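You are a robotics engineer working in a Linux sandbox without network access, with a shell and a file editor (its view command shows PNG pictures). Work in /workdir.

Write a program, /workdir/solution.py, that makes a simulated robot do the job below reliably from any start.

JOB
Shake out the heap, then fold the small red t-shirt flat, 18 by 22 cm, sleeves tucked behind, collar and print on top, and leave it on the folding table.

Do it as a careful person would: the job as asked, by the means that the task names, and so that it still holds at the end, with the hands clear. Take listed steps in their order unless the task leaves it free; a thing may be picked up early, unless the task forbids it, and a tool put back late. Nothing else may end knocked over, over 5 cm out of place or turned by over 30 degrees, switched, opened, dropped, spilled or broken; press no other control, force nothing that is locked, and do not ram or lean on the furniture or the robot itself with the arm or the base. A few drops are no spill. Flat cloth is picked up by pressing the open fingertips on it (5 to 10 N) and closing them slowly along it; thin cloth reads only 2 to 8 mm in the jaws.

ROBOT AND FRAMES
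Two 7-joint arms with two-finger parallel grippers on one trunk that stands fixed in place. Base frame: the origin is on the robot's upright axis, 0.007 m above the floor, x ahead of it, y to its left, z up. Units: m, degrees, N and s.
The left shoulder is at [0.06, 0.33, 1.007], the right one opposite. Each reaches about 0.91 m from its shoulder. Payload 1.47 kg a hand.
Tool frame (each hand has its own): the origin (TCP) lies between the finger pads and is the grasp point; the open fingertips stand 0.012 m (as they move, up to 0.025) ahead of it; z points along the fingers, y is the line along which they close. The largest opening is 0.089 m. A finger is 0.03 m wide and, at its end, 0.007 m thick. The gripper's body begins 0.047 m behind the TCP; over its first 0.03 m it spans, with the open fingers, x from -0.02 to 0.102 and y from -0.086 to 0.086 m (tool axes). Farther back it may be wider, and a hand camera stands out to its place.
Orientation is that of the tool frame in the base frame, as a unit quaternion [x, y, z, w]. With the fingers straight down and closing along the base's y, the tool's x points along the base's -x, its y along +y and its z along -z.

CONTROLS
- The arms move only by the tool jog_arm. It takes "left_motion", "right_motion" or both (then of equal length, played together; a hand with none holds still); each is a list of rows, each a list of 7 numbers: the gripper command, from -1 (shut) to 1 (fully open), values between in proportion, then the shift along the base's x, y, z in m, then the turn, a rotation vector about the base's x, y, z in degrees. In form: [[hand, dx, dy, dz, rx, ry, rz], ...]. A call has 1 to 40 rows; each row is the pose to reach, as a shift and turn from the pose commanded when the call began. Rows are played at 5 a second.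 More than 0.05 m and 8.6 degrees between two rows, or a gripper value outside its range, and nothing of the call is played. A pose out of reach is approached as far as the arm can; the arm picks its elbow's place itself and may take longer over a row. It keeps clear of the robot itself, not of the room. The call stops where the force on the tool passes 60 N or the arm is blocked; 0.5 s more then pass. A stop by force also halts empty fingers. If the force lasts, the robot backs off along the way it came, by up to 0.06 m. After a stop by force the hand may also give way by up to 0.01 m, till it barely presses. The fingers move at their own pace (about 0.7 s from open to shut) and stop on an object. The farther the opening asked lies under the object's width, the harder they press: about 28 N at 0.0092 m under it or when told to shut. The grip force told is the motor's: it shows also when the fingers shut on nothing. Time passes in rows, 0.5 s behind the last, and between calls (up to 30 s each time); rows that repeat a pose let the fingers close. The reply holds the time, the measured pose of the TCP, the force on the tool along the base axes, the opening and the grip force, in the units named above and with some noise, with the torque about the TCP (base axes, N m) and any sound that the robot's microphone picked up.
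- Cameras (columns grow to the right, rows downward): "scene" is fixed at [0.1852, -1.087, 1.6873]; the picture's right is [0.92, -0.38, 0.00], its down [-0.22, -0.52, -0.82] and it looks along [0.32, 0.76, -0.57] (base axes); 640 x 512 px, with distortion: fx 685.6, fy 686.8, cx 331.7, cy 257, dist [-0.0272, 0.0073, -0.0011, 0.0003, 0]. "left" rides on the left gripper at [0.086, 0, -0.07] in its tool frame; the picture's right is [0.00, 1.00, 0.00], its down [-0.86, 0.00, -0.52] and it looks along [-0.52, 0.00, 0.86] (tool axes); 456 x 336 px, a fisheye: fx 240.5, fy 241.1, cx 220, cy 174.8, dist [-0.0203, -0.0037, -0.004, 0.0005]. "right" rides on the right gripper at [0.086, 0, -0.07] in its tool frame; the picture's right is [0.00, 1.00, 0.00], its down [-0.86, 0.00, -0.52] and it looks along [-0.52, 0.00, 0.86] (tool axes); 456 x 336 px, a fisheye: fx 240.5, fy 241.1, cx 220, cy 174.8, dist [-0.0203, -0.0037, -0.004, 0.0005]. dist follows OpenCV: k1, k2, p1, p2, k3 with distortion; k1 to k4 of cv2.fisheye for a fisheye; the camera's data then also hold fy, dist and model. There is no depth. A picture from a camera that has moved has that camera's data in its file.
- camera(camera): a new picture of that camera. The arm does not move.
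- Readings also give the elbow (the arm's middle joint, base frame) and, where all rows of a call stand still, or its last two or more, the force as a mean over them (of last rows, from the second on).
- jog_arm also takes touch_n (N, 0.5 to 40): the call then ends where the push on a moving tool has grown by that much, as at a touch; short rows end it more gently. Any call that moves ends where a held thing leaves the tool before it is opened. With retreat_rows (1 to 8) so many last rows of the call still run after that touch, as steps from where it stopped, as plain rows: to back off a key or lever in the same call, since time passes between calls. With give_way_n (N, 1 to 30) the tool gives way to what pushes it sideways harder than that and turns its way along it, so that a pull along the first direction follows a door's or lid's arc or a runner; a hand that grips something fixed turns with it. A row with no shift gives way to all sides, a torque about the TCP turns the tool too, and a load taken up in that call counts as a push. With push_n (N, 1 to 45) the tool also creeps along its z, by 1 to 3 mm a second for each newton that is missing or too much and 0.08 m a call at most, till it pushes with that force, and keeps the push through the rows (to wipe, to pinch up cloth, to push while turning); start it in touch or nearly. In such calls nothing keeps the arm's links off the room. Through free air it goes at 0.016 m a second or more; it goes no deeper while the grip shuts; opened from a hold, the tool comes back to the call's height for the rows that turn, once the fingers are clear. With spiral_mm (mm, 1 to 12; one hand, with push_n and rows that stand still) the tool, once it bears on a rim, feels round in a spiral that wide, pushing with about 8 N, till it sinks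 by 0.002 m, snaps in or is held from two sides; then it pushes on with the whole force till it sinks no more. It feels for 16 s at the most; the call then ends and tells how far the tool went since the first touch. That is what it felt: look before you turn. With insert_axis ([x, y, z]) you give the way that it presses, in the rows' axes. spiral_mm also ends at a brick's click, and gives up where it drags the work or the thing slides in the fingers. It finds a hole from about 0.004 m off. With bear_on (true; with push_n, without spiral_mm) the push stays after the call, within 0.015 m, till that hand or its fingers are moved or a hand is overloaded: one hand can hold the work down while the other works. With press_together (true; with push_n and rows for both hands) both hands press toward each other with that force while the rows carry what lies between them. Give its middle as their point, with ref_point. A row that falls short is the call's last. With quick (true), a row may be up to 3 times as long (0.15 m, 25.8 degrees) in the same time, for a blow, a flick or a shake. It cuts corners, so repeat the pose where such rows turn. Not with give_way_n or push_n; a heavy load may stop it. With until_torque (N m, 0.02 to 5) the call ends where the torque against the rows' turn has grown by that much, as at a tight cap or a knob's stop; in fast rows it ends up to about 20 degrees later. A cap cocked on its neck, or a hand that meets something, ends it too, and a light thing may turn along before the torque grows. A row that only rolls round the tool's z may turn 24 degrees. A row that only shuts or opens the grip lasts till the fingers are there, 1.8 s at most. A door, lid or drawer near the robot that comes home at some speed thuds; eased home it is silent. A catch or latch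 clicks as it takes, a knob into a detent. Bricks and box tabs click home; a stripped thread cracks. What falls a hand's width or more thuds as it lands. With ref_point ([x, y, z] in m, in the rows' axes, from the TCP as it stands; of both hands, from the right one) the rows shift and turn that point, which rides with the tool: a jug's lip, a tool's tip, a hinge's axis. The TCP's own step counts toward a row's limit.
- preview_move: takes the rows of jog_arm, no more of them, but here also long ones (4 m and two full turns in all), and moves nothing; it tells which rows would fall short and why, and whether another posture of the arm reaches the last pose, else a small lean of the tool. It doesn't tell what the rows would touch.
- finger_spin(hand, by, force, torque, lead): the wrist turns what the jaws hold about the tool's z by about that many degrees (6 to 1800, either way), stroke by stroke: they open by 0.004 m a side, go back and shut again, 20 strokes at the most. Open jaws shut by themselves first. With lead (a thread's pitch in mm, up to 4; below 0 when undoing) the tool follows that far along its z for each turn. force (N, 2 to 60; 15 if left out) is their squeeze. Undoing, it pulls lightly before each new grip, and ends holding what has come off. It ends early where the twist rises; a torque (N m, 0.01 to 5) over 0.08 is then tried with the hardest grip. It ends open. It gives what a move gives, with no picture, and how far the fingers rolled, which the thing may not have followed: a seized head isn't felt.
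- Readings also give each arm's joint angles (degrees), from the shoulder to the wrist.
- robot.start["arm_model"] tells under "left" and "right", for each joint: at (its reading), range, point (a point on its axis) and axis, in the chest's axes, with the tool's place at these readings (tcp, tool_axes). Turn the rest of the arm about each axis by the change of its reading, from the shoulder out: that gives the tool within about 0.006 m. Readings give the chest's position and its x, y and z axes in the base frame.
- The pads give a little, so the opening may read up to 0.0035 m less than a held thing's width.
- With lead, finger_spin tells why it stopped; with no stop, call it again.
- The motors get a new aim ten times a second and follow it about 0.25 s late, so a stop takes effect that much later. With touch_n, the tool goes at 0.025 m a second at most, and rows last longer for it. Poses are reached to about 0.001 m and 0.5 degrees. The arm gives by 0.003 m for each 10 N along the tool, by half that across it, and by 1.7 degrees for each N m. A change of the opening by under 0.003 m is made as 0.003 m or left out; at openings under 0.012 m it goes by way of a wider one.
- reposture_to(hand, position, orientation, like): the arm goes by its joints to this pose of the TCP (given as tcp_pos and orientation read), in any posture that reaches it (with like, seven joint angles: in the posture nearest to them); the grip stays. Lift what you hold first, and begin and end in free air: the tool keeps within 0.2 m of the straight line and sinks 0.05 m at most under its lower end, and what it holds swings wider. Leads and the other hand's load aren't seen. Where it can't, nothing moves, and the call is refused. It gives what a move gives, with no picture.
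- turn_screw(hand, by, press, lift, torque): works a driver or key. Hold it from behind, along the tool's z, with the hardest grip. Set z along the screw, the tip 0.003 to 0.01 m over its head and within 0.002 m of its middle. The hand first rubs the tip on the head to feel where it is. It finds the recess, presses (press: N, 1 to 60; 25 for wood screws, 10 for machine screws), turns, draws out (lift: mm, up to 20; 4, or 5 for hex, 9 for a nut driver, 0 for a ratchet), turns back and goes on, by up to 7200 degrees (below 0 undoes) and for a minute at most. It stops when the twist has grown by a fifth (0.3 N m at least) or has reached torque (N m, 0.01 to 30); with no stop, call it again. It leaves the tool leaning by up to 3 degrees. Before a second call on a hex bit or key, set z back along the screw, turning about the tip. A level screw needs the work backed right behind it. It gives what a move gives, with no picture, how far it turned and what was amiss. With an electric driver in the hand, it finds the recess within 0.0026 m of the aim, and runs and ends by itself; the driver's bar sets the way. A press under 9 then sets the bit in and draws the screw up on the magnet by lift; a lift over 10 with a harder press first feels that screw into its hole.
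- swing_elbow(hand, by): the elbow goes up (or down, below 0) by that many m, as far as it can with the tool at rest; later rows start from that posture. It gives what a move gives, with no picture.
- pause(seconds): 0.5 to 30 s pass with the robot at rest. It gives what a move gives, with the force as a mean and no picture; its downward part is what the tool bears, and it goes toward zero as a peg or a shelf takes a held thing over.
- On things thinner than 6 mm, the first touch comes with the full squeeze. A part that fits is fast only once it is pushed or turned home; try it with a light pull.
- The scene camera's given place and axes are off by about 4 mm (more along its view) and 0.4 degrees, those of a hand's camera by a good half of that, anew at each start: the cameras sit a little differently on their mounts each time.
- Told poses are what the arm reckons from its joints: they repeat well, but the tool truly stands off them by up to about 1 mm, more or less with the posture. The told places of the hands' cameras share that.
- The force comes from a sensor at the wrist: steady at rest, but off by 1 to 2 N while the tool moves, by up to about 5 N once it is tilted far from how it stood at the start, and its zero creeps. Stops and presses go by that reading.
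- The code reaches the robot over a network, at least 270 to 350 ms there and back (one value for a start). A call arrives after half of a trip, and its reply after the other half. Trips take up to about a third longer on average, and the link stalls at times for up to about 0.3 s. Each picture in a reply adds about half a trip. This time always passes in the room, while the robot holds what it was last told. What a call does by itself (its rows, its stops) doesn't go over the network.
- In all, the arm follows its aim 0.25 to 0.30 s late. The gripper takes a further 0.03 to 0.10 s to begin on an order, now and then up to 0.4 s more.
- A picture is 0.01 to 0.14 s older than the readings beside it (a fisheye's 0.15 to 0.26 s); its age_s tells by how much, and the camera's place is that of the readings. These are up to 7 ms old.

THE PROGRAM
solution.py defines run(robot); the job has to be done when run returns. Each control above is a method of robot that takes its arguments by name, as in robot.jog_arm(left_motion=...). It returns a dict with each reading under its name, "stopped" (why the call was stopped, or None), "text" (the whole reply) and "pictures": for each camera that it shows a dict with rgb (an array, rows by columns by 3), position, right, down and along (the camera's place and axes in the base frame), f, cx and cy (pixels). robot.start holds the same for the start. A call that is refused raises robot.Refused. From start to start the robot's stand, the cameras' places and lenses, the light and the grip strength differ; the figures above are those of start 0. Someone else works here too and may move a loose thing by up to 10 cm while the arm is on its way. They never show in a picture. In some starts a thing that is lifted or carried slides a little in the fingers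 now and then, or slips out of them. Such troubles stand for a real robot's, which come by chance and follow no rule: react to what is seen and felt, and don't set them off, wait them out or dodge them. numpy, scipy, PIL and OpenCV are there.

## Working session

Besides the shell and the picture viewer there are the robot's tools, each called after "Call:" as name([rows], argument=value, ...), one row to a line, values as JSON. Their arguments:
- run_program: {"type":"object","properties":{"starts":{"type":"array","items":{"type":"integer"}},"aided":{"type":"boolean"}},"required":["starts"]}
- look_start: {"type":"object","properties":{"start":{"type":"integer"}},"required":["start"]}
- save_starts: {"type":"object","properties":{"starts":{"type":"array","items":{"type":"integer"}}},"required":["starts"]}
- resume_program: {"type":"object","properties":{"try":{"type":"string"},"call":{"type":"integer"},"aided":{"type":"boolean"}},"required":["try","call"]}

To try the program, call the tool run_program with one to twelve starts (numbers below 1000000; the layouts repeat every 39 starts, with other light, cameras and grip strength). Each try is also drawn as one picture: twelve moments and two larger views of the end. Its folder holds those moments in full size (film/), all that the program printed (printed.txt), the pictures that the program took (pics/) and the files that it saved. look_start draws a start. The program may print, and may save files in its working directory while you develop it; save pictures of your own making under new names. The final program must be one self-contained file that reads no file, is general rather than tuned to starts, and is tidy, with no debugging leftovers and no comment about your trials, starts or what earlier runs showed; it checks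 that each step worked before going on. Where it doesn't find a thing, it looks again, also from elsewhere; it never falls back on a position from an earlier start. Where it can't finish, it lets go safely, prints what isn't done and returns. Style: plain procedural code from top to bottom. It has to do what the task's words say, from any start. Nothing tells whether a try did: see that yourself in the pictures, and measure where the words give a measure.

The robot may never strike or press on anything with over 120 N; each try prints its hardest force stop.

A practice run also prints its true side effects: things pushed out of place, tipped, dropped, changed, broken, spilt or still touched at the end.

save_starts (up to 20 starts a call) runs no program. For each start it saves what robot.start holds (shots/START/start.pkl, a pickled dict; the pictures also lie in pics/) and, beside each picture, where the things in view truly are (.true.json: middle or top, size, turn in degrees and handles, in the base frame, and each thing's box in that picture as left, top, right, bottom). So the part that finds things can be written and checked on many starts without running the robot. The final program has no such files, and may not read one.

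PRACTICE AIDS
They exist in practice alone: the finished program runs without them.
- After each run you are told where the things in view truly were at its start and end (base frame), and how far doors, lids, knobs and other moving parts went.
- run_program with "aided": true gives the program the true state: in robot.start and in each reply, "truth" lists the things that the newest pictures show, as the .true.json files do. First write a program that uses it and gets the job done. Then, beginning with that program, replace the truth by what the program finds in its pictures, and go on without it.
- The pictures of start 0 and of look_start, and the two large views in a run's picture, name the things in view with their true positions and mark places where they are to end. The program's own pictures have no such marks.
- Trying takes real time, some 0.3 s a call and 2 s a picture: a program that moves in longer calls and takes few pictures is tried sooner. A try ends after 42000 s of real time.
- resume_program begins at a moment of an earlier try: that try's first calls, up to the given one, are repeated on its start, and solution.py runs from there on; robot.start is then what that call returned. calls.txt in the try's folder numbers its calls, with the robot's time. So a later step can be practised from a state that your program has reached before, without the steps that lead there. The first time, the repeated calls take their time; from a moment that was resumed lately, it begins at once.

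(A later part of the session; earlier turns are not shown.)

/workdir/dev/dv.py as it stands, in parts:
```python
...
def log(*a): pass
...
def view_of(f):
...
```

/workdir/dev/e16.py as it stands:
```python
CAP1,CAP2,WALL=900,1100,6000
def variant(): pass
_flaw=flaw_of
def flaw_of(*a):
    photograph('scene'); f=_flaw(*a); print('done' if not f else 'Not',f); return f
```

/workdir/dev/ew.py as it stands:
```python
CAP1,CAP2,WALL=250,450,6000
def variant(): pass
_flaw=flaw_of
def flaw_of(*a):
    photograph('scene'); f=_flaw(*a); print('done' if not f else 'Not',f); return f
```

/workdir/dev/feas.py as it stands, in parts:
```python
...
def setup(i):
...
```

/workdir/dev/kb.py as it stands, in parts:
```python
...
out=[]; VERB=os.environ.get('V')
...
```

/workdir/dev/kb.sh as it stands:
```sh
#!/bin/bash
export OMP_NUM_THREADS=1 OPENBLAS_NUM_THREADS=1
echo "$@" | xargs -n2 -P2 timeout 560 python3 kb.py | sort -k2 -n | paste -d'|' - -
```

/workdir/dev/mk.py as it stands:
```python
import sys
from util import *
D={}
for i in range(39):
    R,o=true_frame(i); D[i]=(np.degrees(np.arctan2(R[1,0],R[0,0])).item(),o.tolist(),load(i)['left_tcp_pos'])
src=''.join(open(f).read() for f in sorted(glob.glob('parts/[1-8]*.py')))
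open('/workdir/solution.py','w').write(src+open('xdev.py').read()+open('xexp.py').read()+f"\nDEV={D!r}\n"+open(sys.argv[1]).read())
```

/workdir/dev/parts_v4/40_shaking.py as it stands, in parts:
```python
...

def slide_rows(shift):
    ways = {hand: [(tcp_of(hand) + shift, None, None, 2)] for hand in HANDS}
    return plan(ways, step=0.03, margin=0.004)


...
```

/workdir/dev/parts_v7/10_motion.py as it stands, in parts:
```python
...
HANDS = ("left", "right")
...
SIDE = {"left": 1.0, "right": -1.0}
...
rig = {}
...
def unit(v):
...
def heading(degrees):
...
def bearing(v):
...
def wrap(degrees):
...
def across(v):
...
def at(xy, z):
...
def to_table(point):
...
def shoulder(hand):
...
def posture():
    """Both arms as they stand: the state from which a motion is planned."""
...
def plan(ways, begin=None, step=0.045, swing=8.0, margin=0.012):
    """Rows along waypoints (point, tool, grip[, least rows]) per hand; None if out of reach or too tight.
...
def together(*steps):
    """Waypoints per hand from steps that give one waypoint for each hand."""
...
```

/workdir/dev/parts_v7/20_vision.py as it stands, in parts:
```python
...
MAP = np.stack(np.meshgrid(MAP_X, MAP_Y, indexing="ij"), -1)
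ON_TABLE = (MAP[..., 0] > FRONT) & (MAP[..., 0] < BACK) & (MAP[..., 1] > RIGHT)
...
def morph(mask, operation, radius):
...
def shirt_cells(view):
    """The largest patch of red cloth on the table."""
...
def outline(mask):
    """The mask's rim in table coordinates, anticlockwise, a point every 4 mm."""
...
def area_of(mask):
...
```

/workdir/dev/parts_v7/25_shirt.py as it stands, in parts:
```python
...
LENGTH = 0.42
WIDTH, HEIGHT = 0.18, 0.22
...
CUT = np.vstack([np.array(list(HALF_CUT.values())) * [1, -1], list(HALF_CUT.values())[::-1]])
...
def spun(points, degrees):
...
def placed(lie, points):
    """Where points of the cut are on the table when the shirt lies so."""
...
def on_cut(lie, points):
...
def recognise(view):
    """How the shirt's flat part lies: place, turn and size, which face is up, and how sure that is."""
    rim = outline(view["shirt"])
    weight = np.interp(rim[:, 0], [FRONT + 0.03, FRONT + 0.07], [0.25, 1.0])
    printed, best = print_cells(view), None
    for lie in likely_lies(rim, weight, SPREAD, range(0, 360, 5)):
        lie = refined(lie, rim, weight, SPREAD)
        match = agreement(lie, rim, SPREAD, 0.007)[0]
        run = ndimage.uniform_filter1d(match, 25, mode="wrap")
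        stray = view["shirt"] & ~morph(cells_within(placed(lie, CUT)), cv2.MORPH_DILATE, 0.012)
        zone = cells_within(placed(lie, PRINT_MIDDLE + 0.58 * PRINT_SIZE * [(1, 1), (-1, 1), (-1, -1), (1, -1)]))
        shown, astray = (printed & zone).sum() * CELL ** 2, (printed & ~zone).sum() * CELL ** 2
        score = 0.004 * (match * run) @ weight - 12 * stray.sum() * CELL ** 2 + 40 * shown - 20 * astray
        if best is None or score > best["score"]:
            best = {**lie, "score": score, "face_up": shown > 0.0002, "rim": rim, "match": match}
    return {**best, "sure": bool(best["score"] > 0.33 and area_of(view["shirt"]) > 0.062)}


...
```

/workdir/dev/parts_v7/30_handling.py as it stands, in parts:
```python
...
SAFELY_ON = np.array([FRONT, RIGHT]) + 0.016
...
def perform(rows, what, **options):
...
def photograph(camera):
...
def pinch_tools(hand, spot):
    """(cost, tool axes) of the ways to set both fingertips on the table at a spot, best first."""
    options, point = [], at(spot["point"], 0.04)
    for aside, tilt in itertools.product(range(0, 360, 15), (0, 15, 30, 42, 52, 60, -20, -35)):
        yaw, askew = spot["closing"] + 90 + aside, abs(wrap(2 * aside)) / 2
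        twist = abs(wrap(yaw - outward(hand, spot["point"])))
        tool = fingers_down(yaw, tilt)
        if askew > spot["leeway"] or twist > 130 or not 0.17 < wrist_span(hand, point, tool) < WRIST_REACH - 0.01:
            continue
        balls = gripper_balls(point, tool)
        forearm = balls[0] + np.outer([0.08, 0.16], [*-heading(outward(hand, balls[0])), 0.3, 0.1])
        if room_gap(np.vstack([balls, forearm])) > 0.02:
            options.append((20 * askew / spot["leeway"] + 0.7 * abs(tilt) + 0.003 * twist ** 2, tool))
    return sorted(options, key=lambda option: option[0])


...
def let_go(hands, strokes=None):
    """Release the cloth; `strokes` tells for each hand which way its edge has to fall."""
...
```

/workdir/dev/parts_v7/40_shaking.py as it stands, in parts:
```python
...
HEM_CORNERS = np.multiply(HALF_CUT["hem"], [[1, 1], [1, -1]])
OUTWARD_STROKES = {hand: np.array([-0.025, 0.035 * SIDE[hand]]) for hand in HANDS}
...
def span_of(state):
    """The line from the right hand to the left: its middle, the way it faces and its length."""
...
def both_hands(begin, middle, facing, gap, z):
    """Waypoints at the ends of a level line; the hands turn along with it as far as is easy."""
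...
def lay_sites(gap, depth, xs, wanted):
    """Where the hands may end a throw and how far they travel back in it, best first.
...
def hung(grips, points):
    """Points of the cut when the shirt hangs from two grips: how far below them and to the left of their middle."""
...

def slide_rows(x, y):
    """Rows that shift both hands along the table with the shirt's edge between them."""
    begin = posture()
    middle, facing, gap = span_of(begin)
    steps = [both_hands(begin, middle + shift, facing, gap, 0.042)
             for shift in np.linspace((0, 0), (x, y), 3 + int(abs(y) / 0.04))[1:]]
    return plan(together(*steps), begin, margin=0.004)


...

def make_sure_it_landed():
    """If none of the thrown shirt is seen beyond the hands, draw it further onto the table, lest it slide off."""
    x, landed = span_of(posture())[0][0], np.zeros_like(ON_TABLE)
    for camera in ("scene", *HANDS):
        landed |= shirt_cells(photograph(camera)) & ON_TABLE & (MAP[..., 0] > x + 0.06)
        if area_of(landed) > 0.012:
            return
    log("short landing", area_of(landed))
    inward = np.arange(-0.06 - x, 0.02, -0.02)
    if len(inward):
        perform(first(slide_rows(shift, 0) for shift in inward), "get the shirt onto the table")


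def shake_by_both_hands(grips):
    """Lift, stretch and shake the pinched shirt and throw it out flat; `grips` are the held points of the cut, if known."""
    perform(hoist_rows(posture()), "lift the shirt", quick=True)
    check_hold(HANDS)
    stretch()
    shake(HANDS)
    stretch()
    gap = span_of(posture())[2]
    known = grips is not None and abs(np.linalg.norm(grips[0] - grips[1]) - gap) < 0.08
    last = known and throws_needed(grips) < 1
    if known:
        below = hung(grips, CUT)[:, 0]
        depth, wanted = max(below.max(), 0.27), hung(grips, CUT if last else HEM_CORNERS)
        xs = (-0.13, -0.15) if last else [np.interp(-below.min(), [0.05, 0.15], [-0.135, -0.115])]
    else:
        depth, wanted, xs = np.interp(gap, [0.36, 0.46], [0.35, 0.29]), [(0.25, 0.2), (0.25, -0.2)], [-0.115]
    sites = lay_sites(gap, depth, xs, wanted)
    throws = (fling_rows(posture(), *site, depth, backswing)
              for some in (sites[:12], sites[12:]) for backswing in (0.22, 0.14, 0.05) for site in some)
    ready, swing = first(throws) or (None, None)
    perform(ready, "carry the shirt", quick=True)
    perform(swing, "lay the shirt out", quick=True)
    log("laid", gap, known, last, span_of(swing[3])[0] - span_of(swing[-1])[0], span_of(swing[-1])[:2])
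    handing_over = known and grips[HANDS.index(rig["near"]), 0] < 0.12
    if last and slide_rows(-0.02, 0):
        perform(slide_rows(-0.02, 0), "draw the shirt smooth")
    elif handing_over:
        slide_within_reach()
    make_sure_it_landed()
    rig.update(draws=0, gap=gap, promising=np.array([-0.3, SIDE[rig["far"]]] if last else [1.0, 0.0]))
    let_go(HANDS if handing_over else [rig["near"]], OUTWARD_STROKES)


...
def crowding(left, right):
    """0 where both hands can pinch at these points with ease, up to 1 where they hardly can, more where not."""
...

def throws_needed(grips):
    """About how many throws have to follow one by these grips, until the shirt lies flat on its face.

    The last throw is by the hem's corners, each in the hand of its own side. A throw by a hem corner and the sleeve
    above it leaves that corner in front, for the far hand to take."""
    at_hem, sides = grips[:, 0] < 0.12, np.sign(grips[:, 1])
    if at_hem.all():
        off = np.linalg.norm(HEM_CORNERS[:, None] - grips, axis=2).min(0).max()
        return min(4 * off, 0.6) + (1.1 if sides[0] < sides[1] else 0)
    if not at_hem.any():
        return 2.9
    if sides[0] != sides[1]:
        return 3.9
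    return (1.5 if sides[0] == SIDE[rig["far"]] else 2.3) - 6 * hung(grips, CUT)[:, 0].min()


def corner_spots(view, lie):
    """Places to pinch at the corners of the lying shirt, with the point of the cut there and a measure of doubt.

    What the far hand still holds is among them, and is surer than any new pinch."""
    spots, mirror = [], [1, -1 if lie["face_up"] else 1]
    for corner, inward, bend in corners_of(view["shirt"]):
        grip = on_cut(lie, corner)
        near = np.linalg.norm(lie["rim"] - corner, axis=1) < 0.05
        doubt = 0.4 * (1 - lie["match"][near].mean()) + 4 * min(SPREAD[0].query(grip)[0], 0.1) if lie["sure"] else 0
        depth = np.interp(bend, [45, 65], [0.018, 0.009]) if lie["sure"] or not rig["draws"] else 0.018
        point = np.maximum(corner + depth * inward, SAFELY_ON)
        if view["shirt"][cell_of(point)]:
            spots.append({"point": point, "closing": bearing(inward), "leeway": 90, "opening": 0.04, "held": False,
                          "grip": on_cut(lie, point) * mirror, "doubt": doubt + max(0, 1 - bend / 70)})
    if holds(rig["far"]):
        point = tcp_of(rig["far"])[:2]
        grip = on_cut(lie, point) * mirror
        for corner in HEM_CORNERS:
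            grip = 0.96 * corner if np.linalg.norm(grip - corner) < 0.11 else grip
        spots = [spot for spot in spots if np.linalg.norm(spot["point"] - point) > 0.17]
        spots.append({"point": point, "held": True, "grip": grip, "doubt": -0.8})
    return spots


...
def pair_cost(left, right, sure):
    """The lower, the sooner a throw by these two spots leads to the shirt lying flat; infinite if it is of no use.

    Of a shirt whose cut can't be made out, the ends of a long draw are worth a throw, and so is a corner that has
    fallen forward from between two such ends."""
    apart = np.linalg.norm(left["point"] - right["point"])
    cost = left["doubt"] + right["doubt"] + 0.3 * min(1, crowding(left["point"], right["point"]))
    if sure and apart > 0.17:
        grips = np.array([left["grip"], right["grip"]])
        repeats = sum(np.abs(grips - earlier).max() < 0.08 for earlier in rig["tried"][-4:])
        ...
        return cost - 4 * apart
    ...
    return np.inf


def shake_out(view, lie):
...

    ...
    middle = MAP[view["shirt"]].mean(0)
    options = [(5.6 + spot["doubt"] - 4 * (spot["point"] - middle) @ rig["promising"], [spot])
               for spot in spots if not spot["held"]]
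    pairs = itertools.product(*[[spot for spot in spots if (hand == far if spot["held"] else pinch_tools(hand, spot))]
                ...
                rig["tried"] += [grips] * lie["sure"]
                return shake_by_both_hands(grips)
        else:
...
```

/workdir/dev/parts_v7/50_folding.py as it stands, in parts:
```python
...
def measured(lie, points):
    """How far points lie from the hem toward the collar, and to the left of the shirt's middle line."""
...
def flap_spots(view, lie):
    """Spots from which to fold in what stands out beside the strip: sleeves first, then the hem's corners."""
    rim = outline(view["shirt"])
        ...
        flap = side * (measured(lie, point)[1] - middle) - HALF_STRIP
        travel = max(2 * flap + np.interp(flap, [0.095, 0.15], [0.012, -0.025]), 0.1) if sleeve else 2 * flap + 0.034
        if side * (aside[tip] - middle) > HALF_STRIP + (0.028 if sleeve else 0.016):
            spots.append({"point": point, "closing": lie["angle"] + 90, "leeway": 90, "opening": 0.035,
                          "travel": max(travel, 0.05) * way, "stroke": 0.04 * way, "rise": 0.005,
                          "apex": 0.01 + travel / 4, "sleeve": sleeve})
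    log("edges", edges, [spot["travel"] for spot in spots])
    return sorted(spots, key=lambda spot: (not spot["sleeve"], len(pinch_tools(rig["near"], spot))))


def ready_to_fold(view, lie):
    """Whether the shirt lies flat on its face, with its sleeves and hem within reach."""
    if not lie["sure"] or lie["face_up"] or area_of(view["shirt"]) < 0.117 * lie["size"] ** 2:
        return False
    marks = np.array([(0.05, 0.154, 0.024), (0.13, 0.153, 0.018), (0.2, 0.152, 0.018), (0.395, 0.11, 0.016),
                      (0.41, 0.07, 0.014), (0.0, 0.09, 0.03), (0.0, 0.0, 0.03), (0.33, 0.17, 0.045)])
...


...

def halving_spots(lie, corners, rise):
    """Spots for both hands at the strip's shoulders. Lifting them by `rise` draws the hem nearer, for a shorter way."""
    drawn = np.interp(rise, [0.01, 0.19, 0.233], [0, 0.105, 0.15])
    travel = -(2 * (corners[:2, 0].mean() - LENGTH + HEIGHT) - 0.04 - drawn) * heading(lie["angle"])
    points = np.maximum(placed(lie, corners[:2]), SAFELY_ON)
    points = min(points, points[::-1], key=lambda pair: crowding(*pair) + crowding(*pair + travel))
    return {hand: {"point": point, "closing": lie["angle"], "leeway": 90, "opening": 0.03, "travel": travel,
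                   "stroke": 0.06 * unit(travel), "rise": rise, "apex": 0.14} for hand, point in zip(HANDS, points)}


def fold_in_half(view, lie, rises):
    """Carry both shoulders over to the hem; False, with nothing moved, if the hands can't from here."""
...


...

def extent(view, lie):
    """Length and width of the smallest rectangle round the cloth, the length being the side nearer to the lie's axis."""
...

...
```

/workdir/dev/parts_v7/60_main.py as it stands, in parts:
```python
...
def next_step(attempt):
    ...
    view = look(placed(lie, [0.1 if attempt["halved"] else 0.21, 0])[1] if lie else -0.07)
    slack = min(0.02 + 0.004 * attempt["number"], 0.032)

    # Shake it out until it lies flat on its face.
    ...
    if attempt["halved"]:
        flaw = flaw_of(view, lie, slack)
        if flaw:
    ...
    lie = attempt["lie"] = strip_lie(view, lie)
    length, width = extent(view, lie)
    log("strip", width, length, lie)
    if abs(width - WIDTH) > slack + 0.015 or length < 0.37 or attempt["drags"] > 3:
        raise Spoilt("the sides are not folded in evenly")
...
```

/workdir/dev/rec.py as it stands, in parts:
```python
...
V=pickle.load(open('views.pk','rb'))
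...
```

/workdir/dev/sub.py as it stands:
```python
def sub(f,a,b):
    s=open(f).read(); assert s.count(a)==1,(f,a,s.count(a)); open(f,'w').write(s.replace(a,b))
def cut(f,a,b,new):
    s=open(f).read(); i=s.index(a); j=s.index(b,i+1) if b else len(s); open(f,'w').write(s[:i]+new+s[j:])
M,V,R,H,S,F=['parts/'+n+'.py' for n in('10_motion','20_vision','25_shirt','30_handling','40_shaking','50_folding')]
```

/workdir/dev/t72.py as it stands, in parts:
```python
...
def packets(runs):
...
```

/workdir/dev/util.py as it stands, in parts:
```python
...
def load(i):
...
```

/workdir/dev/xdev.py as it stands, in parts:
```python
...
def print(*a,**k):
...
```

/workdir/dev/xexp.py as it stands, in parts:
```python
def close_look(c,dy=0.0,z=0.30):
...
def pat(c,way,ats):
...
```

```bash
cd /workdir/dev; cat > p1.py <<'EOF'
from sub import *
import re
# leeway out, preferred tilt in
sub(H,'''    options, point = [], at(spot["point"], 0.04)
    for aside''','''    options, point = [], at(spot["point"], 0.04)
    best_tilt = spot.get("tilt", 0) + 15 * (rig["setbacks"] % 3)
    for aside''')
sub(H,'if askew > spot["leeway"] or twist > 130','if twist > 130')
sub(H,'20 * askew / spot["leeway"] + 0.7 * abs(tilt) +','0.22 * askew + 0.7 * abs(abs(tilt) - best_tilt) +')
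sub(S,'"closing": bearing(inward), "leeway": 90, ','"closing": bearing(inward), ')
sub(F,'''"closing": lie["angle"] + 90, "leeway": 90, "opening": 0.035,''','''"closing": lie["angle"] + 90, "opening": 0.035,''')
sub(F,'''                                          "leeway": 90, "opening": 0.035,
                                          "stroke"''','''                                          "opening": 0.035, "stroke"''')
sub(F,'''            "leeway": 90, "opening": 0.04,''','''            "opening": 0.04,''')
cut(F,'def halving_spots','def fold_in_half','''def halving_spots(lie, corners, rise):
    """Spots for both hands at the strip's shoulders. Lifting them by `rise` draws the hem nearer, for a shorter way."""
    drawn, way = np.interp(rise, [0.01, 0.19, 0.233], [0, 0.105, 0.15]), -heading(lie["angle"])
    points = np.maximum(placed(lie, corners[:2]) + 0.005 * rig["setbacks"] * way, SAFELY_ON)
    ends = points + np.outer(2 * (measured(lie, points)[0] - LENGTH + HEIGHT) - 0.014 - drawn, way)
    order = min([0, 1], [1, 0], key=lambda order: crowding(*points[order]) + crowding(*ends[order]))
    return {hand: {"point": points[i], "closing": lie["angle"], "tilt": 22, "opening": 0.035, "rise": rise,
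                   "travel": ends[i] - points[i], "apex": 0.14, "stroke": 0.05 * way} for hand, i in zip(HANDS, order)}


''')
sub(F,'[0.012, -0.025]','[0.012, -0.04]')
sub(F,'''"apex": 0.01 + travel / 4, "sleeve": sleeve})''','''"apex": 0.01 + travel / 4, "rank": (not sleeve, flap > 0.115)})''')
sub(F,'''(not spot["sleeve"], len(''','''(spot["rank"], len(''')
sub(F,'''beside the strip: sleeves first, then the hem's corners.''','''beside the strip: sleeves, a short one first, then hem corners.''')
sub(F,'0.117 * lie','0.114 * lie')
sub(F,'(0.05, 0.154, 0.024)','(0.05, 0.154, 0.04)')
EOF
python3 p1.py; grep -n leeway parts/*; sed -i 's/^    lie=dict(hem=np.array(\[rng.uniform(-0.20.*/&\n    if os.environ.get("SIDEWAYS"):\n        sg=SIDE[rig["far"]]*int(os.environ["SIDEWAYS"]); a=-sg*(74+rng.normal(0,4)); lie=dict(hem=np.array([-0.165,-0.05+sg*0.18+rng.normal(0,0.015)])-spun([0,-sg*0.155],a),angle=a,size=1)/' kb.py; python3 mk.py e16.py; ./kb.sh 0 1 3 5 7 2 4 6 20 11 8 10 9 13 29 17; SIDEWAYS=1 ./kb.sh 0 1 3 5 7 2 4 6 20 11 ; SIDEWAYS=-1 ./kb.sh 0 1 3 5 7 2 4 6 20 11
cat > t75.py <<'EOF'
from feas import *
for i in (0,1,9,25,3,5,10,23,7,20,2,11):
    setup(i); f,n=shoulder(rig['far'])[:2],shoulder(rig['near'])[:2]; s=SIDE[rig['far']]
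    def q(p): p=np.array(p); return f"{np.linalg.norm(p-f):.2f}/{s*unit(p-f)@across(n-f):.2f}"
    print(i,round(rig['yaw']),f.round(2),n.round(2),'nearfront',q([-0.125,-0.07-s*0.16]),'farfront',q([-0.125,-0.07+s*0.16]),'fwd',q([0.15,-0.07+s*0.155]))
EOF
python3 t75.py
```

```text
11 -49 F(4)F(4)..F(4)F(4)..D2(3,3) S0.01/45(5,4) 8s|17 -49 F(4)F(4)F(4)F(4)..D2(3,3) S0.01/45(5,4) 6s
2 -49 F(4)F(4)F(4)F(4)...D2(3,3). S0.01/None(5,4) 9s|20 -43 F(4)F(4)....<could not reach the shirt's si>.F(4)....D2(3,3)..... S0.233/None(5,4) 31s
29 -43 F(4)F(4)...F(4).F(4)....D2(3,3)..... S0.233/None(5,4) 33s|7 -39 F(4)F(4)F(4)F(4)....D2(3,3)... S0.19/None(5,4) 19s
9 -7 F(4)F(4)F(4)F(4)..D2(3,3). S0.01/None(5,4) 6s|8 -5 F(4)F(4)F(4)F(4)..D2(3,3). S0.01/None(5,4) 6s
4 -4 F(4)F(4)F(4)F(4)..D2(3,3). S0.01/None(5,4) 6s|1 -3 F(4)F(4)F(4)F(4)..D2(3,3) S0.01/45(5,4) 5s
0 -1 F(4)F(4)F(4)F(4)..D2(3,3) S0.01/45(5,4) 5s|5 40 F(4)F(4)F(4)F(4)..D2(3,3) S0.01/45(5,5) 4s
10 44 F(4)F(4)F(4)F(4)..D2(3,3) S0.01/45(5,5) 5s|13 48 F(4)F(4)F(4)F(4)..D2(3,3) S0.01/45(5,5) 5s
6 49 F(4)F(4)F(4)F(4)..D2(3,3) S0.01/45(5,5) 5s|3 52 F(4)F(4)F(4)F(4)..D2(3,3) S0.01/45(5,5) 5s
11 -49 F(4)F(4)....<could not reach the shirt's si>F(4)..D2(3,3) S0.01/45(5,4) 6s|2 -49 ....<could not reach the shirt's si>F(4)....<could not reach the shirt's si>.F(3)..D2(3,3). S0.01/None(5,5) 7s
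20 -43 F(4)....<could not reach the shirt's si>....<could not reach the shirt's si>.F(4)...D2(3,3)..... S0.233/None(5,4) 30s|7 -39 F(4)F(2)....<could not reach the shirt's si>.F(4)...D2(3,3)... S0.19/None(5,4) 19s
4 -4 F(4)F(4)F(4)F(3)..D2(3,3). S0.01/None(5,4) 7s|1 -3 ....<could not reach the shirt's si>F(4)....<could not reach the shirt's si>.F(4)..D2(3,3) S0.01/45(5,4) 6s
0 -1 ....<could not reach the shirt's si>F(4)....<could not reach the shirt's si>F(3)..D2(3,3) S0.01/45(5,4) 5s|5 40 F(4)F(4)F(4)F(4)..D2(3,3) S0.01/45(5,5) 4s
6 49 F(4)F(4)F(4)F(4)..D2(3,3) S0.01/45(5,5) 5s|3 52 F(4)F(4)F(4)F(4)..D2(3,3) S0.01/45(5,5) 4s
11 -49 F(4)F(4)F(4)F(4)..D2(3,3). S0.01/None(5,5) 6s|2 -49 F(4)F(4)F(4)F(4)..D1(3)......D2(1,3). S0.01/None(5,5) 8s
20 -43 F(4)F(4)....<could not reach the shirt's si>.F(4).....D2(3,3)..... S0.233/None(5,5) 35s|7 -39 F(4)F(3)F(4).F(4)..D1(3)... S0.19/None(5,5) 16s
4 -4 F(4)F(4)F(4)F(4) S0.01/45(0,5) 7s|1 -3 F(4)F(4)F(4)F(4) S0.01/45(5,5) 4s
0 -1 ....<could not reach the shirt's si>F(4)F(4)F(4) S0.01/45(5,5) 4s|5 40 F(4)F(4)....<could not reach the shirt's si>.F(4). S0.01/None(4,5) 4s
6 49 F(4)F(4)....<could not reach the shirt's si>.F(4)..D2(3,3). S0.01/None(5,5) 6s|3 52 F(4)F(4)....<could not reach the shirt's si>....<could not reach the shirt's si>..D2(3,3). S0.01/None(5,5) 6s
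0 -1 [-0.58  0.44] [-0.57 -0.22] nearfront 0.81/0.36 farfront 0.57/0.52 fwd 0.81/0.59
1 -3 [-0.58  0.44] [-0.54 -0.22] nearfront 0.81/0.34 farfront 0.57/0.50 fwd 0.81/0.58
9 -7 [-0.64  0.45] [-0.56 -0.21] nearfront 0.85/0.33 farfront 0.62/0.49 fwd 0.87/0.56
25 1 [-0.57  0.44] [-0.58 -0.22] nearfront 0.81/0.37 farfront 0.57/0.52 fwd 0.80/0.60
3 52 [-0.87 -0.14] [-0.35  0.26] nearfront 0.79/0.23 farfront 0.75/0.46 fwd 1.03/0.45
5 40 [-0.82 -0.16] [-0.39  0.34] nearfront 0.74/0.33 farfront 0.70/0.54 fwd 0.97/0.53
10 44 [-0.83 -0.18] [-0.38  0.3 ] nearfront 0.76/0.28 farfront 0.71/0.51 fwd 0.99/0.50
23 47 [-0.84 -0.16] [-0.36  0.29] nearfront 0.76/0.26 farfront 0.72/0.49 fwd 0.99/0.48
7 -39 [-0.81  0.4 ] [-0.39 -0.12] nearfront 0.93/0.10 farfront 0.75/0.30 fwd 1.01/0.36
20 -43 [-0.8   0.39] [-0.36 -0.09] nearfront 0.92/0.05 farfront 0.74/0.26 fwd 1.00/0.32
2 -49 [-0.91  0.12] [-0.41 -0.31] nearfront 0.86/0.19 farfront 0.79/0.41 fwd 1.06/0.42
11 -49 [-0.88  0.04] [-0.39 -0.39] nearfront 0.81/0.24 farfront 0.76/0.47 fwd 1.04/0.46
```

```bash
cd /workdir/dev; cat > p2.py <<'EOF'
from sub import *
cut(S,'def slide_rows','def make_sure_it_landed','''def slide_rows(x):
    """Rows that shift both hands toward the wall, just over the table, with the shirt's edge between them."""
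    begin = posture()
    middle, facing, gap = span_of(begin)
    steps = [both_hands(begin, middle + (shift, 0), facing, gap, 0.042) for shift in (x / 2, x)]
    return plan(together(*steps), begin, margin=0.004)


''')
sub(S,'slide_rows(shift, 0)','slide_rows(shift)')
cut(S,'    handing_over = known','    make_sure_it_landed()','''    rows = last and slide_rows(-0.03)
    if rows:
        perform(rows, "draw the shirt smooth")
''')
sub(S,'xs = (-0.13, -0.15) if last','xs = (-0.125, -0.14) if last')
sub(S,'''    let_go(HANDS if handing_over else [rig["near"]], OUTWARD_STROKES)''','''    let_go([rig["near"]] if may_keep and (not known or gap > 0.46 and grips[:, 0].min() < 0.12) else HANDS, OUTWARD_STROKES)''')
sub(S,'''def shake_by_both_hands(grips):
    """Lift, stretch and shake the pinched shirt and throw it out flat; `grips` are the held points of the cut, if known."""''','''def shake_by_both_hands(grips, may_keep):
    """Lift, stretch and shake the pinched shirt and throw it out flat; `grips` are the held points of the cut, if known.

    A shirt thrown by unknown or opposite corners lands doubled; then the far hand may keep its hold for the next throw."""''')
sub(S,'return shake_by_both_hands(grips)','return shake_by_both_hands(grips, not any(spot["held"] for spot in chosen))')
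cut(S,'def throws_needed','def corner_spots','''def throws_needed(grips):
    """About how many throws have to follow one by these grips, until the shirt lies flat on its face.

    It lands so when each hand holds the hem's corner of its own side, and sideways when thrown by the side that belongs
    to the near hand. Other throws are of use if they put a corner of the hem where the far hand can take it."""
    side, root = SIDE[rig["far"]], shoulder(rig["far"])[:2]
    (far_at_hem, near_at_hem), (far_y, near_y) = (grips[:, 0] < 0.12)[::int(side)], side * grips[::int(side), 1]
    to_other_hand = np.array([-0.125, -0.07 - 0.16 * side]) - root
    gets_across = np.linalg.norm(to_other_hand) < 0.8 and side < 0
    gets_ahead = np.linalg.norm([0.15, 0.155 * side - 0.07] - root) < 0.85
    if far_at_hem and near_at_hem:
        off = np.linalg.norm(HEM_CORNERS[:, None] - grips, axis=2).min(0).max()
        return min(4 * off, 0.6) + (0 if far_y > near_y else 1.1 if gets_across else 1.9)
    if not far_at_hem and not near_at_hem:
        good = gets_ahead and abs(far_y - near_y) > 0.36
        return (1.1 if good else 2.9) if far_y > near_y else (2.6 if good else 3.5)
    if far_y * near_y < 0:
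        return 2.9 if far_at_hem else 3.9
    overhang = -6 * hung(grips, CUT)[:, 0].min()
    if far_at_hem:
        return overhang + (1.4 if far_y > 0 else 0.75)
    return overhang + ((1.3 if gets_across else 3.4) if far_y > 0 else (2.5 if gets_across else 3.9))


''')
sub(S,'''    options = [(5.6 + spot["doubt"] - 4 * (spot["point"] - middle) @ rig["promising"], [spot])
               for spot in spots if not spot["held"]]''','''    options = [(spot["doubt"] + (4.0 if lie["sure"] and spot["grip"][0] < 0.06 else
                                 5.6 - 4 * (spot["point"] - middle) @ rig["promising"]), [spot])
               for spot in spots if not spot["held"]]''')
sub(S,'0.3 * min(1, crowding(left','0.4 * min(1, crowding(left')
sub(R,'''    return {**best, "sure"''','''    collar_turned_down = abs(wrap(best["angle"])) > 140 and np.percentile(on_cut(best, rim)[:, 0], 97) < 0.345
    return {**best, "face_up": best["face_up"] != collar_turned_down,
            "sure"''')
EOF
python3 p2.py; cat t44.py rec.py cache.py
```

```text
"""replay decisions"""
from rec import *
import dv,time
class Done(Exception): pass
def pinch(view,spots,way): raise Done(spots)
dv.pinch=pinch
L=[]
dv.log=lambda *a:L.append(a)
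for k in V:
    if any(re.search(a,k) for a in sys.argv[1:]) and V[k][1]['sure'] and V[k][1]['score']>0.33:
        v,lie=get(k); lie['sure']=True; rig['drawn_out']=False; L.clear(); t=time.time()
        if ready_to_fold(v,lie): print(k,'READY',round(area_of(v['shirt'])/lie['size']**2,3),v['truth'] and v['truth']['lies_open']); continue
        try: shake_out(v,lie)
        except Done as e: n=len(e.args[0])
        except Hindered: n='H'
        print(k[3:],' '.join((''.join(map(name,a[4])) if a[0]=='pair' else 'one')+f':{a[1]:.1f}' for a in L if a[0] in('pair','single')),n,f'{time.time()-t:.0f}s')
"""rec.py cols w keys... : recognition and corner spots"""
from dv import *
from brief import name
V=pickle.load(open('views.pk','rb'))
def get(k):
    f,lie=V[k]; v=view_of(f); v['shirt']=shirt_cells(v)
    rig["near"], rig["far"] = sorted(HANDS, key=lambda hand: np.linalg.norm(shoulder(hand)[:2] - [0, -0.05]))
    rig.update(tried=[],setbacks=0,luck=np.random.default_rng(0),why=None)
    return v,lie
def pic(v,lie,spots=True):
    im=draw(v)
    if lie['sure']: cv2.polylines(im,[np.array([px(p) for p in placed(lie,CUT)])],True,(255,0,0),1)
    cv2.circle(im,px(shoulder(rig['far'])),int(0.85/CELL),(0,150,0),1)
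    if spots:
      for s in corner_spots(v,lie):
        cv2.circle(im,px(s['point']),2,(0,255,0),-1); cv2.putText(im,name(s['grip'])+f"{s['doubt']:.1f}".lstrip('0'),px(s['point']+[0.01,0.02]),0,0.45,(0,0,0),1)
    return im
if __name__=='__main__':
    ims=[];lab=[]
    for k in V:
        if any(re.search(a,k) for a in sys.argv[3:]) and V[k][1]['sure']:
            v,lie=get(k); ims.append(crop(pic(v,lie))); lab.append(f"{k[3:]} {lie['score']:.2f} {'up' if lie['face_up'] else 'dn'} far {rig['far'][0]}")
    tile(ims,int(sys.argv[1]),int(sys.argv[2]),labels=lab)
def at_time(run,t):
    from tops import jogs
    d='../runs/'+run; restore(sorted(glob.glob(d+'/s*_top_*'))[-1]); J=[b for a,k,b in jogs(d) if b['t']<=t+0.5]; rig['now']=J[-1]
    rig["near"], rig["far"] = sorted(HANDS, key=lambda hand: np.linalg.norm(shoulder(hand)[:2] - [0, -0.05]))
    rig.update(tried=[],setbacks=0,luck=np.random.default_rng(0),why=None)
"""cache.py runs... : recognitions of the shaking-stage top views -> views.pk"""
from dv import *
import os
out=pickle.load(open('views.pk','rb')) if os.path.exists('views.pk') else {}
for d in sys.argv[1:]:
    fs=sorted(glob.glob(d+'/s*_top_*')); last=-9
    for f in fs:
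        dd=pickle.load(open(f,'rb')); t=dd['r']['t']; skip=t-last<4.5; last=t
        if skip or (dd.get('memo') or {}).get('lie'): continue
        v=view_of(f); v['shirt']=shirt_cells(v)
        key=d.split('/')[-1].replace('_start','.')[1:]+f.split('/')[-1][:4]
        if v['shirt'].sum()>2000 and key not in out: out[key]=(f,recognise(v))
pickle.dump(out,open('views.pk','wb')); print(len(out))
```

```bash
cd /workdir/dev; python3 - <<'EOF'
from sub import *
sub(S,'''    to_other_hand = np.array([-0.125, -0.07 - 0.16 * side]) - root
    gets_across = np.linalg.norm(to_other_hand) < 0.8 and side < 0
''','''    gets_across = np.linalg.norm([-0.125, -0.16 * side - 0.07] - root) < 0.795
''')
EOF
python3 mk.py e16.py; cat > t75.py <<'EOF'
from feas import *
o=[]
for i in range(39):
    setup(i); f=shoulder(rig['far'])[:2]; s=SIDE[rig['far']]
    o.append((round(rig['yaw']),round(100*np.linalg.norm([-0.125,-0.07-s*0.16]-f)),round(100*np.linalg.norm([0.15,-0.07+s*0.155]-f))))
print(sorted(o))
EOF
python3 t75.py; cat > t76.py <<'EOF'
from rec import *
for k in V:
    if not V[k][1]['sure']: continue
    f,lie=V[k]; t=pickle.load(open(f,'rb'))['truth']
    if not t: continue
    oc=np.array(t['own_corners'])[:,:2]; P=placed(lie,HEM_CORNERS)
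    a,b=np.linalg.norm(oc[:2]-P,axis=1).max(),np.linalg.norm(oc[1::-1]-P,axis=1).max()
    if min(a,b)>0.1: continue
    X=on_cut(lie,lie['rim']); p=np.percentile(X[:,0],97); mid=X[abs(X[:,1])<0.09,0].max()
    if abs(wrap(lie['angle']))>120 or (a<b)!=lie['face_up']: print(k,round(wrap(lie['angle'])),'rec',int(lie['face_up']),'true',int(a<b),f'{p:.3f} {mid:.3f}')
EOF
python3 t76.py | head -70
```

```text
[(-49, 81, 104), (-49, 82, 105), (-49, 86, 106), (-43, 92, 100), (-43, 93, 102), (-39, 93, 101), (-7, 85, 87), (-6, 84, 86), (-5, 82, 83), (-5, 83, 83), (-5, 84, 85), (-4, 82, 82), (-4, 83, 83), (-3, 81, 81), (-3, 83, 83), (-3, 83, 83), (-2, 84, 83), (-1, 81, 81), (-1, 82, 82), (0, 80, 80), (0, 83, 81), (1, 80, 80), (1, 81, 80), (2, 79, 79), (40, 74, 97), (44, 76, 99), (47, 75, 99), (47, 75, 99), (47, 76, 99), (47, 76, 100), (48, 77, 101), (48, 77, 101), (49, 75, 98), (49, 76, 101), (49, 78, 102), (50, 75, 99), (51, 75, 99), (52, 76, 101), (52, 79, 103)]
22.0s013 163 rec 1 true 1 0.399 0.407
22.15s007 177 rec 1 true 0 0.248 0.249
22.20s011 -175 rec 0 true 0 0.301 0.285
22.20s029 154 rec 0 true 0 0.416 0.425
22.3s007 177 rec 0 true 1 0.249 0.250
22.4s007 174 rec 0 true 0 0.322 0.315
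22.4s022 -153 rec 1 true 1 0.410 0.427
22.5s009 -179 rec 1 true 0 0.242 0.244
22.9s016 178 rec 0 true 1 0.284 0.285
11.0s014 -168 rec 0 true 0 0.363 0.366
11.0s024 -178 rec 1 true 0 0.279 0.270
11.1s009 -170 rec 0 true 0 0.258 0.217
11.10s023 -163 rec 1 true 1 0.334 0.320
11.2s009 170 rec 1 true 1 0.368 0.376
11.2s019 177 rec 0 true 1 0.241 0.242
11.20s014 153 rec 0 true 0 0.434 0.438
16.1s011 148 rec 1 true 1 0.396 0.404
16.1s019 157 rec 1 true 1 0.393 0.393
16.10s015 -174 rec 1 true 1 0.328 0.329
16.11s016 173 rec 1 true 1 0.328 0.335
16.2s011 178 rec 1 true 1 0.344 0.340
16.4s007 159 rec 0 true 0 0.377 0.387
16.5s037 -170 rec 1 true 1 0.400 0.405
16.6s017 159 rec 0 true 0 0.418 0.428
16.8s031 162 rec 1 true 1 0.373 0.375
16.9s014 -179 rec 1 true 1 0.288 0.290
17.11s031 -125 rec 0 true 0 0.408 0.411
17.2s010 177 rec 0 true 1 0.289 0.292
17.2s022 -175 rec 0 true 0 0.298 0.299
17.3s020 173 rec 0 true 0 0.301 0.301
17.4s007 130 rec 0 true 0 0.339 0.315
17.7s007 -170 rec 0 true 0 0.303 0.304
17.9s021 -179 rec 0 true 0 0.316 0.314
23.10s010 -177 rec 0 true 1 0.302 0.294
23.11s019 -174 rec 0 true 0 0.255 0.244
23.11s047 176 rec 1 true 1 0.347 0.352
23.16s028 175 rec 0 true 0 0.295 0.293
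23.17s032 176 rec 0 true 0 0.312 0.319
23.18s028 -178 rec 0 true 1 0.293 0.287
23.18s076 -172 rec 1 true 1 0.306 0.311
23.19s008 -171 rec 1 true 0 0.276 0.259
23.19s012 92 rec 0 true 1 0.247 0.247
23.22s020 -177 rec 0 true 1 0.286 0.287
23.22s062 176 rec 0 true 0 0.353 0.354
23.29s060 -162 rec 0 true 1 0.341 0.343
23.29s087 175 rec 0 true 0 0.304 0.304
```

```bash
cd /workdir/dev; python3 - <<'EOF'
from sub import *
sub(R,'97) < 0.345','97) < 0.295')
sub(S,'root) < 0.795','root) < 0.785')
sub(S,'root) < 0.85','root) < 0.84')
cut(F,'def flaw_of',None,'''def flaw_of(view, lie, lenience):
    """What is wrong with the folded shirt; None if nothing is. `lenience` runs from 0 to 1."""
    eye, packet = to_table(view["picture"]["position"]), morph(view["shirt"], cv2.MORPH_CLOSE, 0.03)
    red, yellow = -np.diff(view["tone"]).transpose(2, 0, 1)
    inner = morph(packet, cv2.MORPH_ERODE, 0.006)
    printed, car = inner & (red < 0.6 * np.median(red[packet])), inner & (yellow > np.median(yellow[packet]) + 0.45)
    if area_of(car) < 0.0008 or area_of(printed) < 0.006 - 0.002 * lenience:
        log("rect", area_of(printed) * 1e4)
        return "the print does not lie open on top"
    rim, car = [eye[:2] + (points - eye[:2]) * (1 - z / eye[2]) for points, z in ((outline(packet), 0.01), (MAP[car], 0.026))]
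    angle, middle, (length, width) = box_round(rim, lie["angle"])
    aside = abs(np.percentile(spun(car - middle, -angle)[:, 1], [1, 99]).mean())
    filled = cv2.contourArea(rim.astype(np.float32)) / (length * width)
    log("rect", width, length, filled, area_of(printed) * 1e4, aside)
    if max(abs(length - HEIGHT), abs(width - WIDTH)) > 0.02 + 0.012 * lenience:
        return f"the fold is off size, {100 * width:.0f} by {100 * length:.0f} cm"
    if filled < 0.82 - 0.07 * lenience or aside > 0.015 + 0.015 * lenience:
        return "the fold is lopsided"
    if area_of(packet & ~ON_TABLE) > 0.0015:
        return "the shirt hangs over the table's edge"
    return None
''')
cut(F,'def extent','def flaw_of','''def box_round(rim, angle):
    """The smallest rectangle round a rim, turned about like `angle`: its turn, its middle, its length and width."""
    angle = min(angle + np.arange(-20, 21), key=lambda angle: np.ptp(spun(rim, -angle), axis=0).prod())
    points = spun(rim, -angle)
    return angle, spun((points.min(0) + points.max(0)) / 2, angle), np.ptp(points, axis=0)


''')
G='parts/60_main.py'
sub(G,'''    slack = min(0.02 + 0.004 * attempt["number"], 0.032)
''','''    lenience = min(attempt["number"] / 3, 1)
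''')
sub(G,'flaw_of(view, lie, slack)','flaw_of(view, lie, lenience)')
sub(G,'length, width = extent(view, lie)','length, width = box_round(outline(view["shirt"]), lie["angle"])[2]')
sub(G,'> slack + 0.015 or','> 0.035 + 0.012 * lenience or')
EOF
python3 mk.py e16.py; cat > t77.py <<'EOF'
from t72 import *
import dv
L=[]; dv.log=lambda *a:L.append(a)
for d,f,s in packets(sys.argv[1:]):
    v=view_of(f); v['shirt']=shirt_cells(v); lie=pickle.load(open(f,'rb'))['memo']['lie']; L.clear()
    r=[flaw_of(v,lie,x) for x in(0,1/3,2/3,1)]; print(d[-11:],s[1],s[4:],np.round(L[0][1:],3).tolist(),[x and x[9:20] for x in r])
EOF
cat dv.py | head -20; python3 t77.py ../runs/02[34]_start*
python3 - <<'EOF'
s=open('kb.py').read()
i=s.index('        sg=SIDE'); j=s.index('\n',i)
s=s[:i]+'''        sg=SIDE[rig["far"]]*int(os.environ["SIDEWAYS"]); g=np.array([(0.008,-sg*0.148),(0.312,-sg*0.236)])[::int(sg)]; gap=np.linalg.norm(g[0]-g[1]); W=hung(g,CUT); site=lay_sites(gap,W[:,0].max(),(-0.125,-0.14),W)[0]; out.append(str(site[0].round(2))+str(site[1]))
        a=90-bearing(g[0]-g[1]); lie=dict(hem=site[0]+[-0.04,0]-spun(g.mean(0),a),angle=a+rng.normal(0,3),size=1)'''+s[j:]
open('kb.py','w').write(s)
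EOF
SIDEWAYS=1 ./kb.sh 0 1 3 5 7 2 4 6 20 11 9 8; SIDEWAYS=-1 ./kb.sh 0 1 3 5 7 2 4 6 20 11
```

```text
"""dev helpers that load the solution's parts"""
import sys,re
from util import *
import util
from mont import tile
for f in sorted(glob.glob('/workdir/dev/parts/*.py')): exec(compile(open(f).read(),f,'exec'))
def log(*a): pass
def restore(f):
    d=pickle.load(open(f,'rb'))
    st=d.get('start') or load(int(re.search(r'_start(\d+)',f).group(1))%39)
    rig.update(start=st,now=d['r'],grip={h:1 for h in HANDS}); set_frame(np.degrees(np.arctan2(d['R'][1,0],d['R'][0,0])),d['o'])
    return d
def view_of(f):
    d=restore(f); v=top_view(f.split('_')[-1][:-4],d['pic']); v['truth']=d.get('truth'); v['tag']=d.get('tag'); return v
def px(p): return int(round((MAP_Y[-1]-p[1])/CELL)),int(round((MAP_X[-1]-p[0])/CELL))
def draw(v,mask=None,truth=True):
    im=np.clip(np.exp(v['tone'])*215,0,255)[...,::-1]; im=255*(im/255)**0.8; im[~v['seen']]*=0.5
    im=np.ascontiguousarray(im[::-1,::-1].astype(np.uint8))
    if mask is not None: cv2.drawContours(im,cv2.findContours(np.ascontiguousarray(mask[::-1,::-1]).astype(np.uint8),0,1)[0],-1,(0,255,0),1)
    if truth and v.get('truth'):
023_start10 s034 ['0.056'] [50.56] [' does not l', ' does not l', None, None]
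023_start11 s067 ['0.048'] [0.19, 0.235, 0.849, 62.76, 0.005] [None, None, None, None]
023_start16 s048 ['0.054'] [55.28] [' does not l', None, None, None]
023_start18 s056 ['0.042'] [59.36] [' does not l', None, None, None]
023_start19 s044 ['0.05'] [0.175, 0.209, 0.88, 67.96, 0.004] [None, None, None, None]
023_start21 s030 ['0.049'] [0.201, 0.218, 0.874, 69.28, 0.013] ['is off size', None, None, None]
023_start21 s068 ['0.065'] [50.44] [' does not l', ' does not l', 'is off size', None]
023_start22 s048 ['0.055'] [50.4] [' does not l', ' does not l', None, None]
/023_start7 s040 ['0.058'] [54.76] [' does not l', 'is off size', 'is off size', 'is off size']
/023_start8 s036 ['0.038'] [0.196, 0.196, 0.86, 71.2, 0.009] ['is off size', 'is off size', None, None]
/023_start8 s076 ['0.071'] [0.199, 0.196, 0.817, 61.28, 0.006] ['is off size', None, None, None]
024_start23 s029 ['0.058'] [58.0] [' does not l', 'is lopsided', 'is lopsided', None]
024_start24 s032 ['0.056'] [0.226, 0.208, 0.821, 64.16, 0.035] ['is off size', 'is off size', 'is off size', 'is off size']
024_start25 s077 ['0.04'] [0.189, 0.211, 0.87, 71.64, 0.002] [None, None, None, None]
024_start27 s115 ['0.047'] [0.207, 0.225, 0.855, 64.36, 0.01] ['is off size', 'is off size', None, None]
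024_start28 s041 ['0.063'] [47.92] [' does not l', ' does not l', None, None]
024_start30 s076 ['0.04'] [0.196, 0.215, 0.809, 66.28, 0.001] ['is lopsided', None, None, None]
024_start31 s066 ['0.059'] [0.186, 0.21, 0.882, 69.72, 0.006] [None, None, None, None]
024_start32 s090 ['0.057'] [0.183, 0.221, 0.846, 62.68, 0.006] [None, None, None, None]
024_start51 s046 ['0.046'] [57.76] [' does not l', 'is off size', 'is off size', 'is off size']
11 -49 [-0.14 -0.11]0.08F(4)F(4)F(4)F(4)..D2(3,3) S0.01/45(5,4) 5s|2 -49 [-0.14 -0.11]0.06....<could not reach the shirt's si>F(4)F(4)F(4)..D2(3,3). S0.01/None(5,5) 8s
20 -43 [-0.14 -0.11]0.08F(4)F(4).F(4)..F(4)...D2(3,3)......D1(3)......<oulders within reach>..... S0.233/None(5,4) 80s|7 -39 [-0.14 -0.11]0.08F(4)F(4).F(4)F(4)...D2(3,3)... S0.19/None(5,4) 19s
9 -7 [-0.14 -0.11]0.22F(4)F(4)F(4)F(3)..D2(3,3). S0.01/None(5,4) 6s|8 -5 [-0.14 -0.11]0.24F(4)F(4)F(4)F(4)..D2(3,3). S0.01/None(5,4) 6s
4 -4 [-0.12 -0.11]0.24F(4)F(4)F(4)F(4)..D2(3,3) S0.01/45(5,4) 5s|1 -3 [-0.12 -0.11]0.24F(4)F(4)F(4)F(3)..D2(3,3) S0.01/45(5,4) 6s
0 -1 [-0.12 -0.11]0.24F(4)F(4)F(4)F(4)..D2(3,3) S0.01/45(5,4) 5s|5 40 [-0.14 -0.08]0.14F(4)F(4)F(4)F(4). S0.01/None(5,5) 3s
6 49 [-0.14 -0.08]0.1F(4)F(4)F(4)F(4)..D2(3,3) S0.01/45(5,5) 4s|3 52 [-0.12 -0.07]0.08F(4)F(4)F(4)F(4)..D2(3,3) S0.01/45(5,5) 4s
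11 -49 [-0.14 -0.07]0.08F(4)F(4)F(4)F(4)..D2(3,3). S0.01/None(5,5) 5s|2 -49 [-0.14 -0.07]0.06F(4)F(4)F(4)F(4)..D1(3)......D2(3,3). S0.01/None(5,5) 7s
20 -43 [-0.14 -0.07]0.1F(4)F(4)....<could not reach the shirt's si>.F(4)...D2(3,3)... S0.19/None(5,5) 17s|7 -39 [-0.14 -0.07]0.1F(4)F(3)F(4).F(4)...D2(3,3)... S0.19/None(5,5) 17s
4 -4 [-0.12 -0.07]0.24F(4)F(4)F(4)F(4) S0.01/45(0,5) 5s|1 -3 [-0.12 -0.07]0.24F(4)F(4)F(4)F(4) S0.01/45(5,5) 4s
0 -1 [-0.12 -0.07]0.24....<could not reach the shirt's si>F(4)F(4)F(4) S0.01/45(3,5) 4s|5 40 [-0.14 -0.11]0.14F(4)F(4)F(4)F(4) S0.01/45(5,5) 2s
6 49 [-0.12 -0.11]0.08F(4)F(4)F(4)F(4)..D2(3,3). S0.01/None(5,5) 5s|3 52 [-0.14 -0.11]0.08F(4)F(4)F(4)F(4)..D2(3,3). S0.01/None(4,5) 5s
```

```bash
cd /workdir/dev; python3 - <<'EOF'
from sub import *
sub(S,'''    last = known and throws_needed(grips) < 1
''','''    by_hem = known and grips[:, 0].min() < 0.12
    last = by_hem and gap < 0.42 and ([0.22, 0.0] - grips[0]) @ across(grips[0] - grips[1]) < 0
''')
sub(S,'(not known or gap > 0.46 and grips[:, 0].min() < 0.12)','(not known or by_hem and gap > 0.46)')
sub(S,'(1.3 if gets_across else 3.4)','(0.8 if gets_across else 1.8)')
sub(F,'0.006 - 0.002 * lenience','0.006 - 0.0012 * lenience')
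sub('parts/60_main.py','attempt["number"] / 3','attempt["number"] / 4')
EOF
cat > e19.py <<'EOF'
CAP1,CAP2,WALL=1500,1700,7500
def variant(): pass
_flaw=flaw_of
def flaw_of(view,lie,slack):
    photograph('scene'); f=_flaw(view,lie,0); print('done' if not f else 'Not',f)
    c=MAP[view['shirt']].mean(0); way=-heading(lie['angle'])
    try:
        close_look(c,-0.05); close_look(c,0.05)
        pat(c,way,(-0.07,-0.02,0.03,0.08)); close_look(c)
    except Hindered as e: log('exp',*str(e).split(),rig['why'])
    return f or 'again'
_let=let_go
def let_go(hands,strokes=None):
    if len(hands)==2 and rig.get('memo') and rig['memo']['halved']==False and rig['memo']['flaps']: photograph('scene')
    return _let(hands,strokes)
EOF
python3 mk.py ew.py; ./wt.sh 0 3 7 2 1 5 9 6 2>&1 | cut -c1-330
```

```text
0 192s |.18 1s |.18 1s |.43 ?? |.74 HlTl* |.92 |.92 HlHrs |.92 Fr |.74 Fr |.54 . . SW |.54 S.010 |.28 rect 0.198 0.215 0.933 86.800 0.008 done None The shirt is shaken out and folded, and lies on the table wi
1 177s |.21 1s |.44 HlTr |.73 HlTl* |.91 |.91 HlHrs |.91 Fr |.73 Fr |.53 . . SW |.53 S.010 |.27 rect 0.200 0.210 0.933 87.040 0.007 done None The shirt is shaken out and folded, and lies on the table wi
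2 212s |.14 1s |.23 1s |.4 -?? |.72 TrCl* |.64 TlHl |.88 |.88 -HrCrs |.88 Fr |.7 Fr |.49 . . SW |.49 . S.010 |.25 rect 0.185 0.204 0.965 84.840 0.010 done None The shirt is shaken out and folded, and lies on the table wi
3 195s |.16 1s |.21 1s |.39 --??s |.67 |.67 ---ClTr |.63 HrTr |.86 |.86 Fl |.69 Fl |.5 . . SW |.5 . S.010 |.26 rect 0.191 0.209 0.936 82.400 0.002 done None The shirt is shaken out and folded, and lies on the table wi
5 151s |.16 1s |.46 ?? |.79 HlHr* |.94 . Fl |.74 Fl |.54 . . SW |.54 S.010 !<nw look at the table (left reach [0.165, -0.223, 0> !<nw look at the table (left reach [0.165, -0.223, 0> |.28 rect 0.198 0.216 0.935 88.960 0.001 done None The shirt is shaken out and folded, and lies on the table wi
6 176s |.28 1s |.44 ?lHl |.71 HrHl |.91 HlHrs |.91 Fl |.73 Fl |.54 . . SW |.54 S.010 |.28 rect 0.199 0.217 0.937 87.280 0.001 done None The shirt is shaken out and folded, and lies on the table wi
7 269s |.21 1s |.37 -?? |.66 NlTr* |.9 ---NlHl |.78 NlHl |.79 NrCr |.87 NrCr |.88 NlCr |.83 NlHl |.78 NlHl |.79 NlCr |.83 1s |.45 CAP
9 264s |.21 1s |.43 ?? |.73 TlTr* |.77 TlHl |.95 |.95 HlHr |.95 HlHr |.95 HrTr |.95 |.95 HrTr |.95 |.95 HrTr |.95 |.95 HrNr |.81 HrHl |.95 CAP
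```

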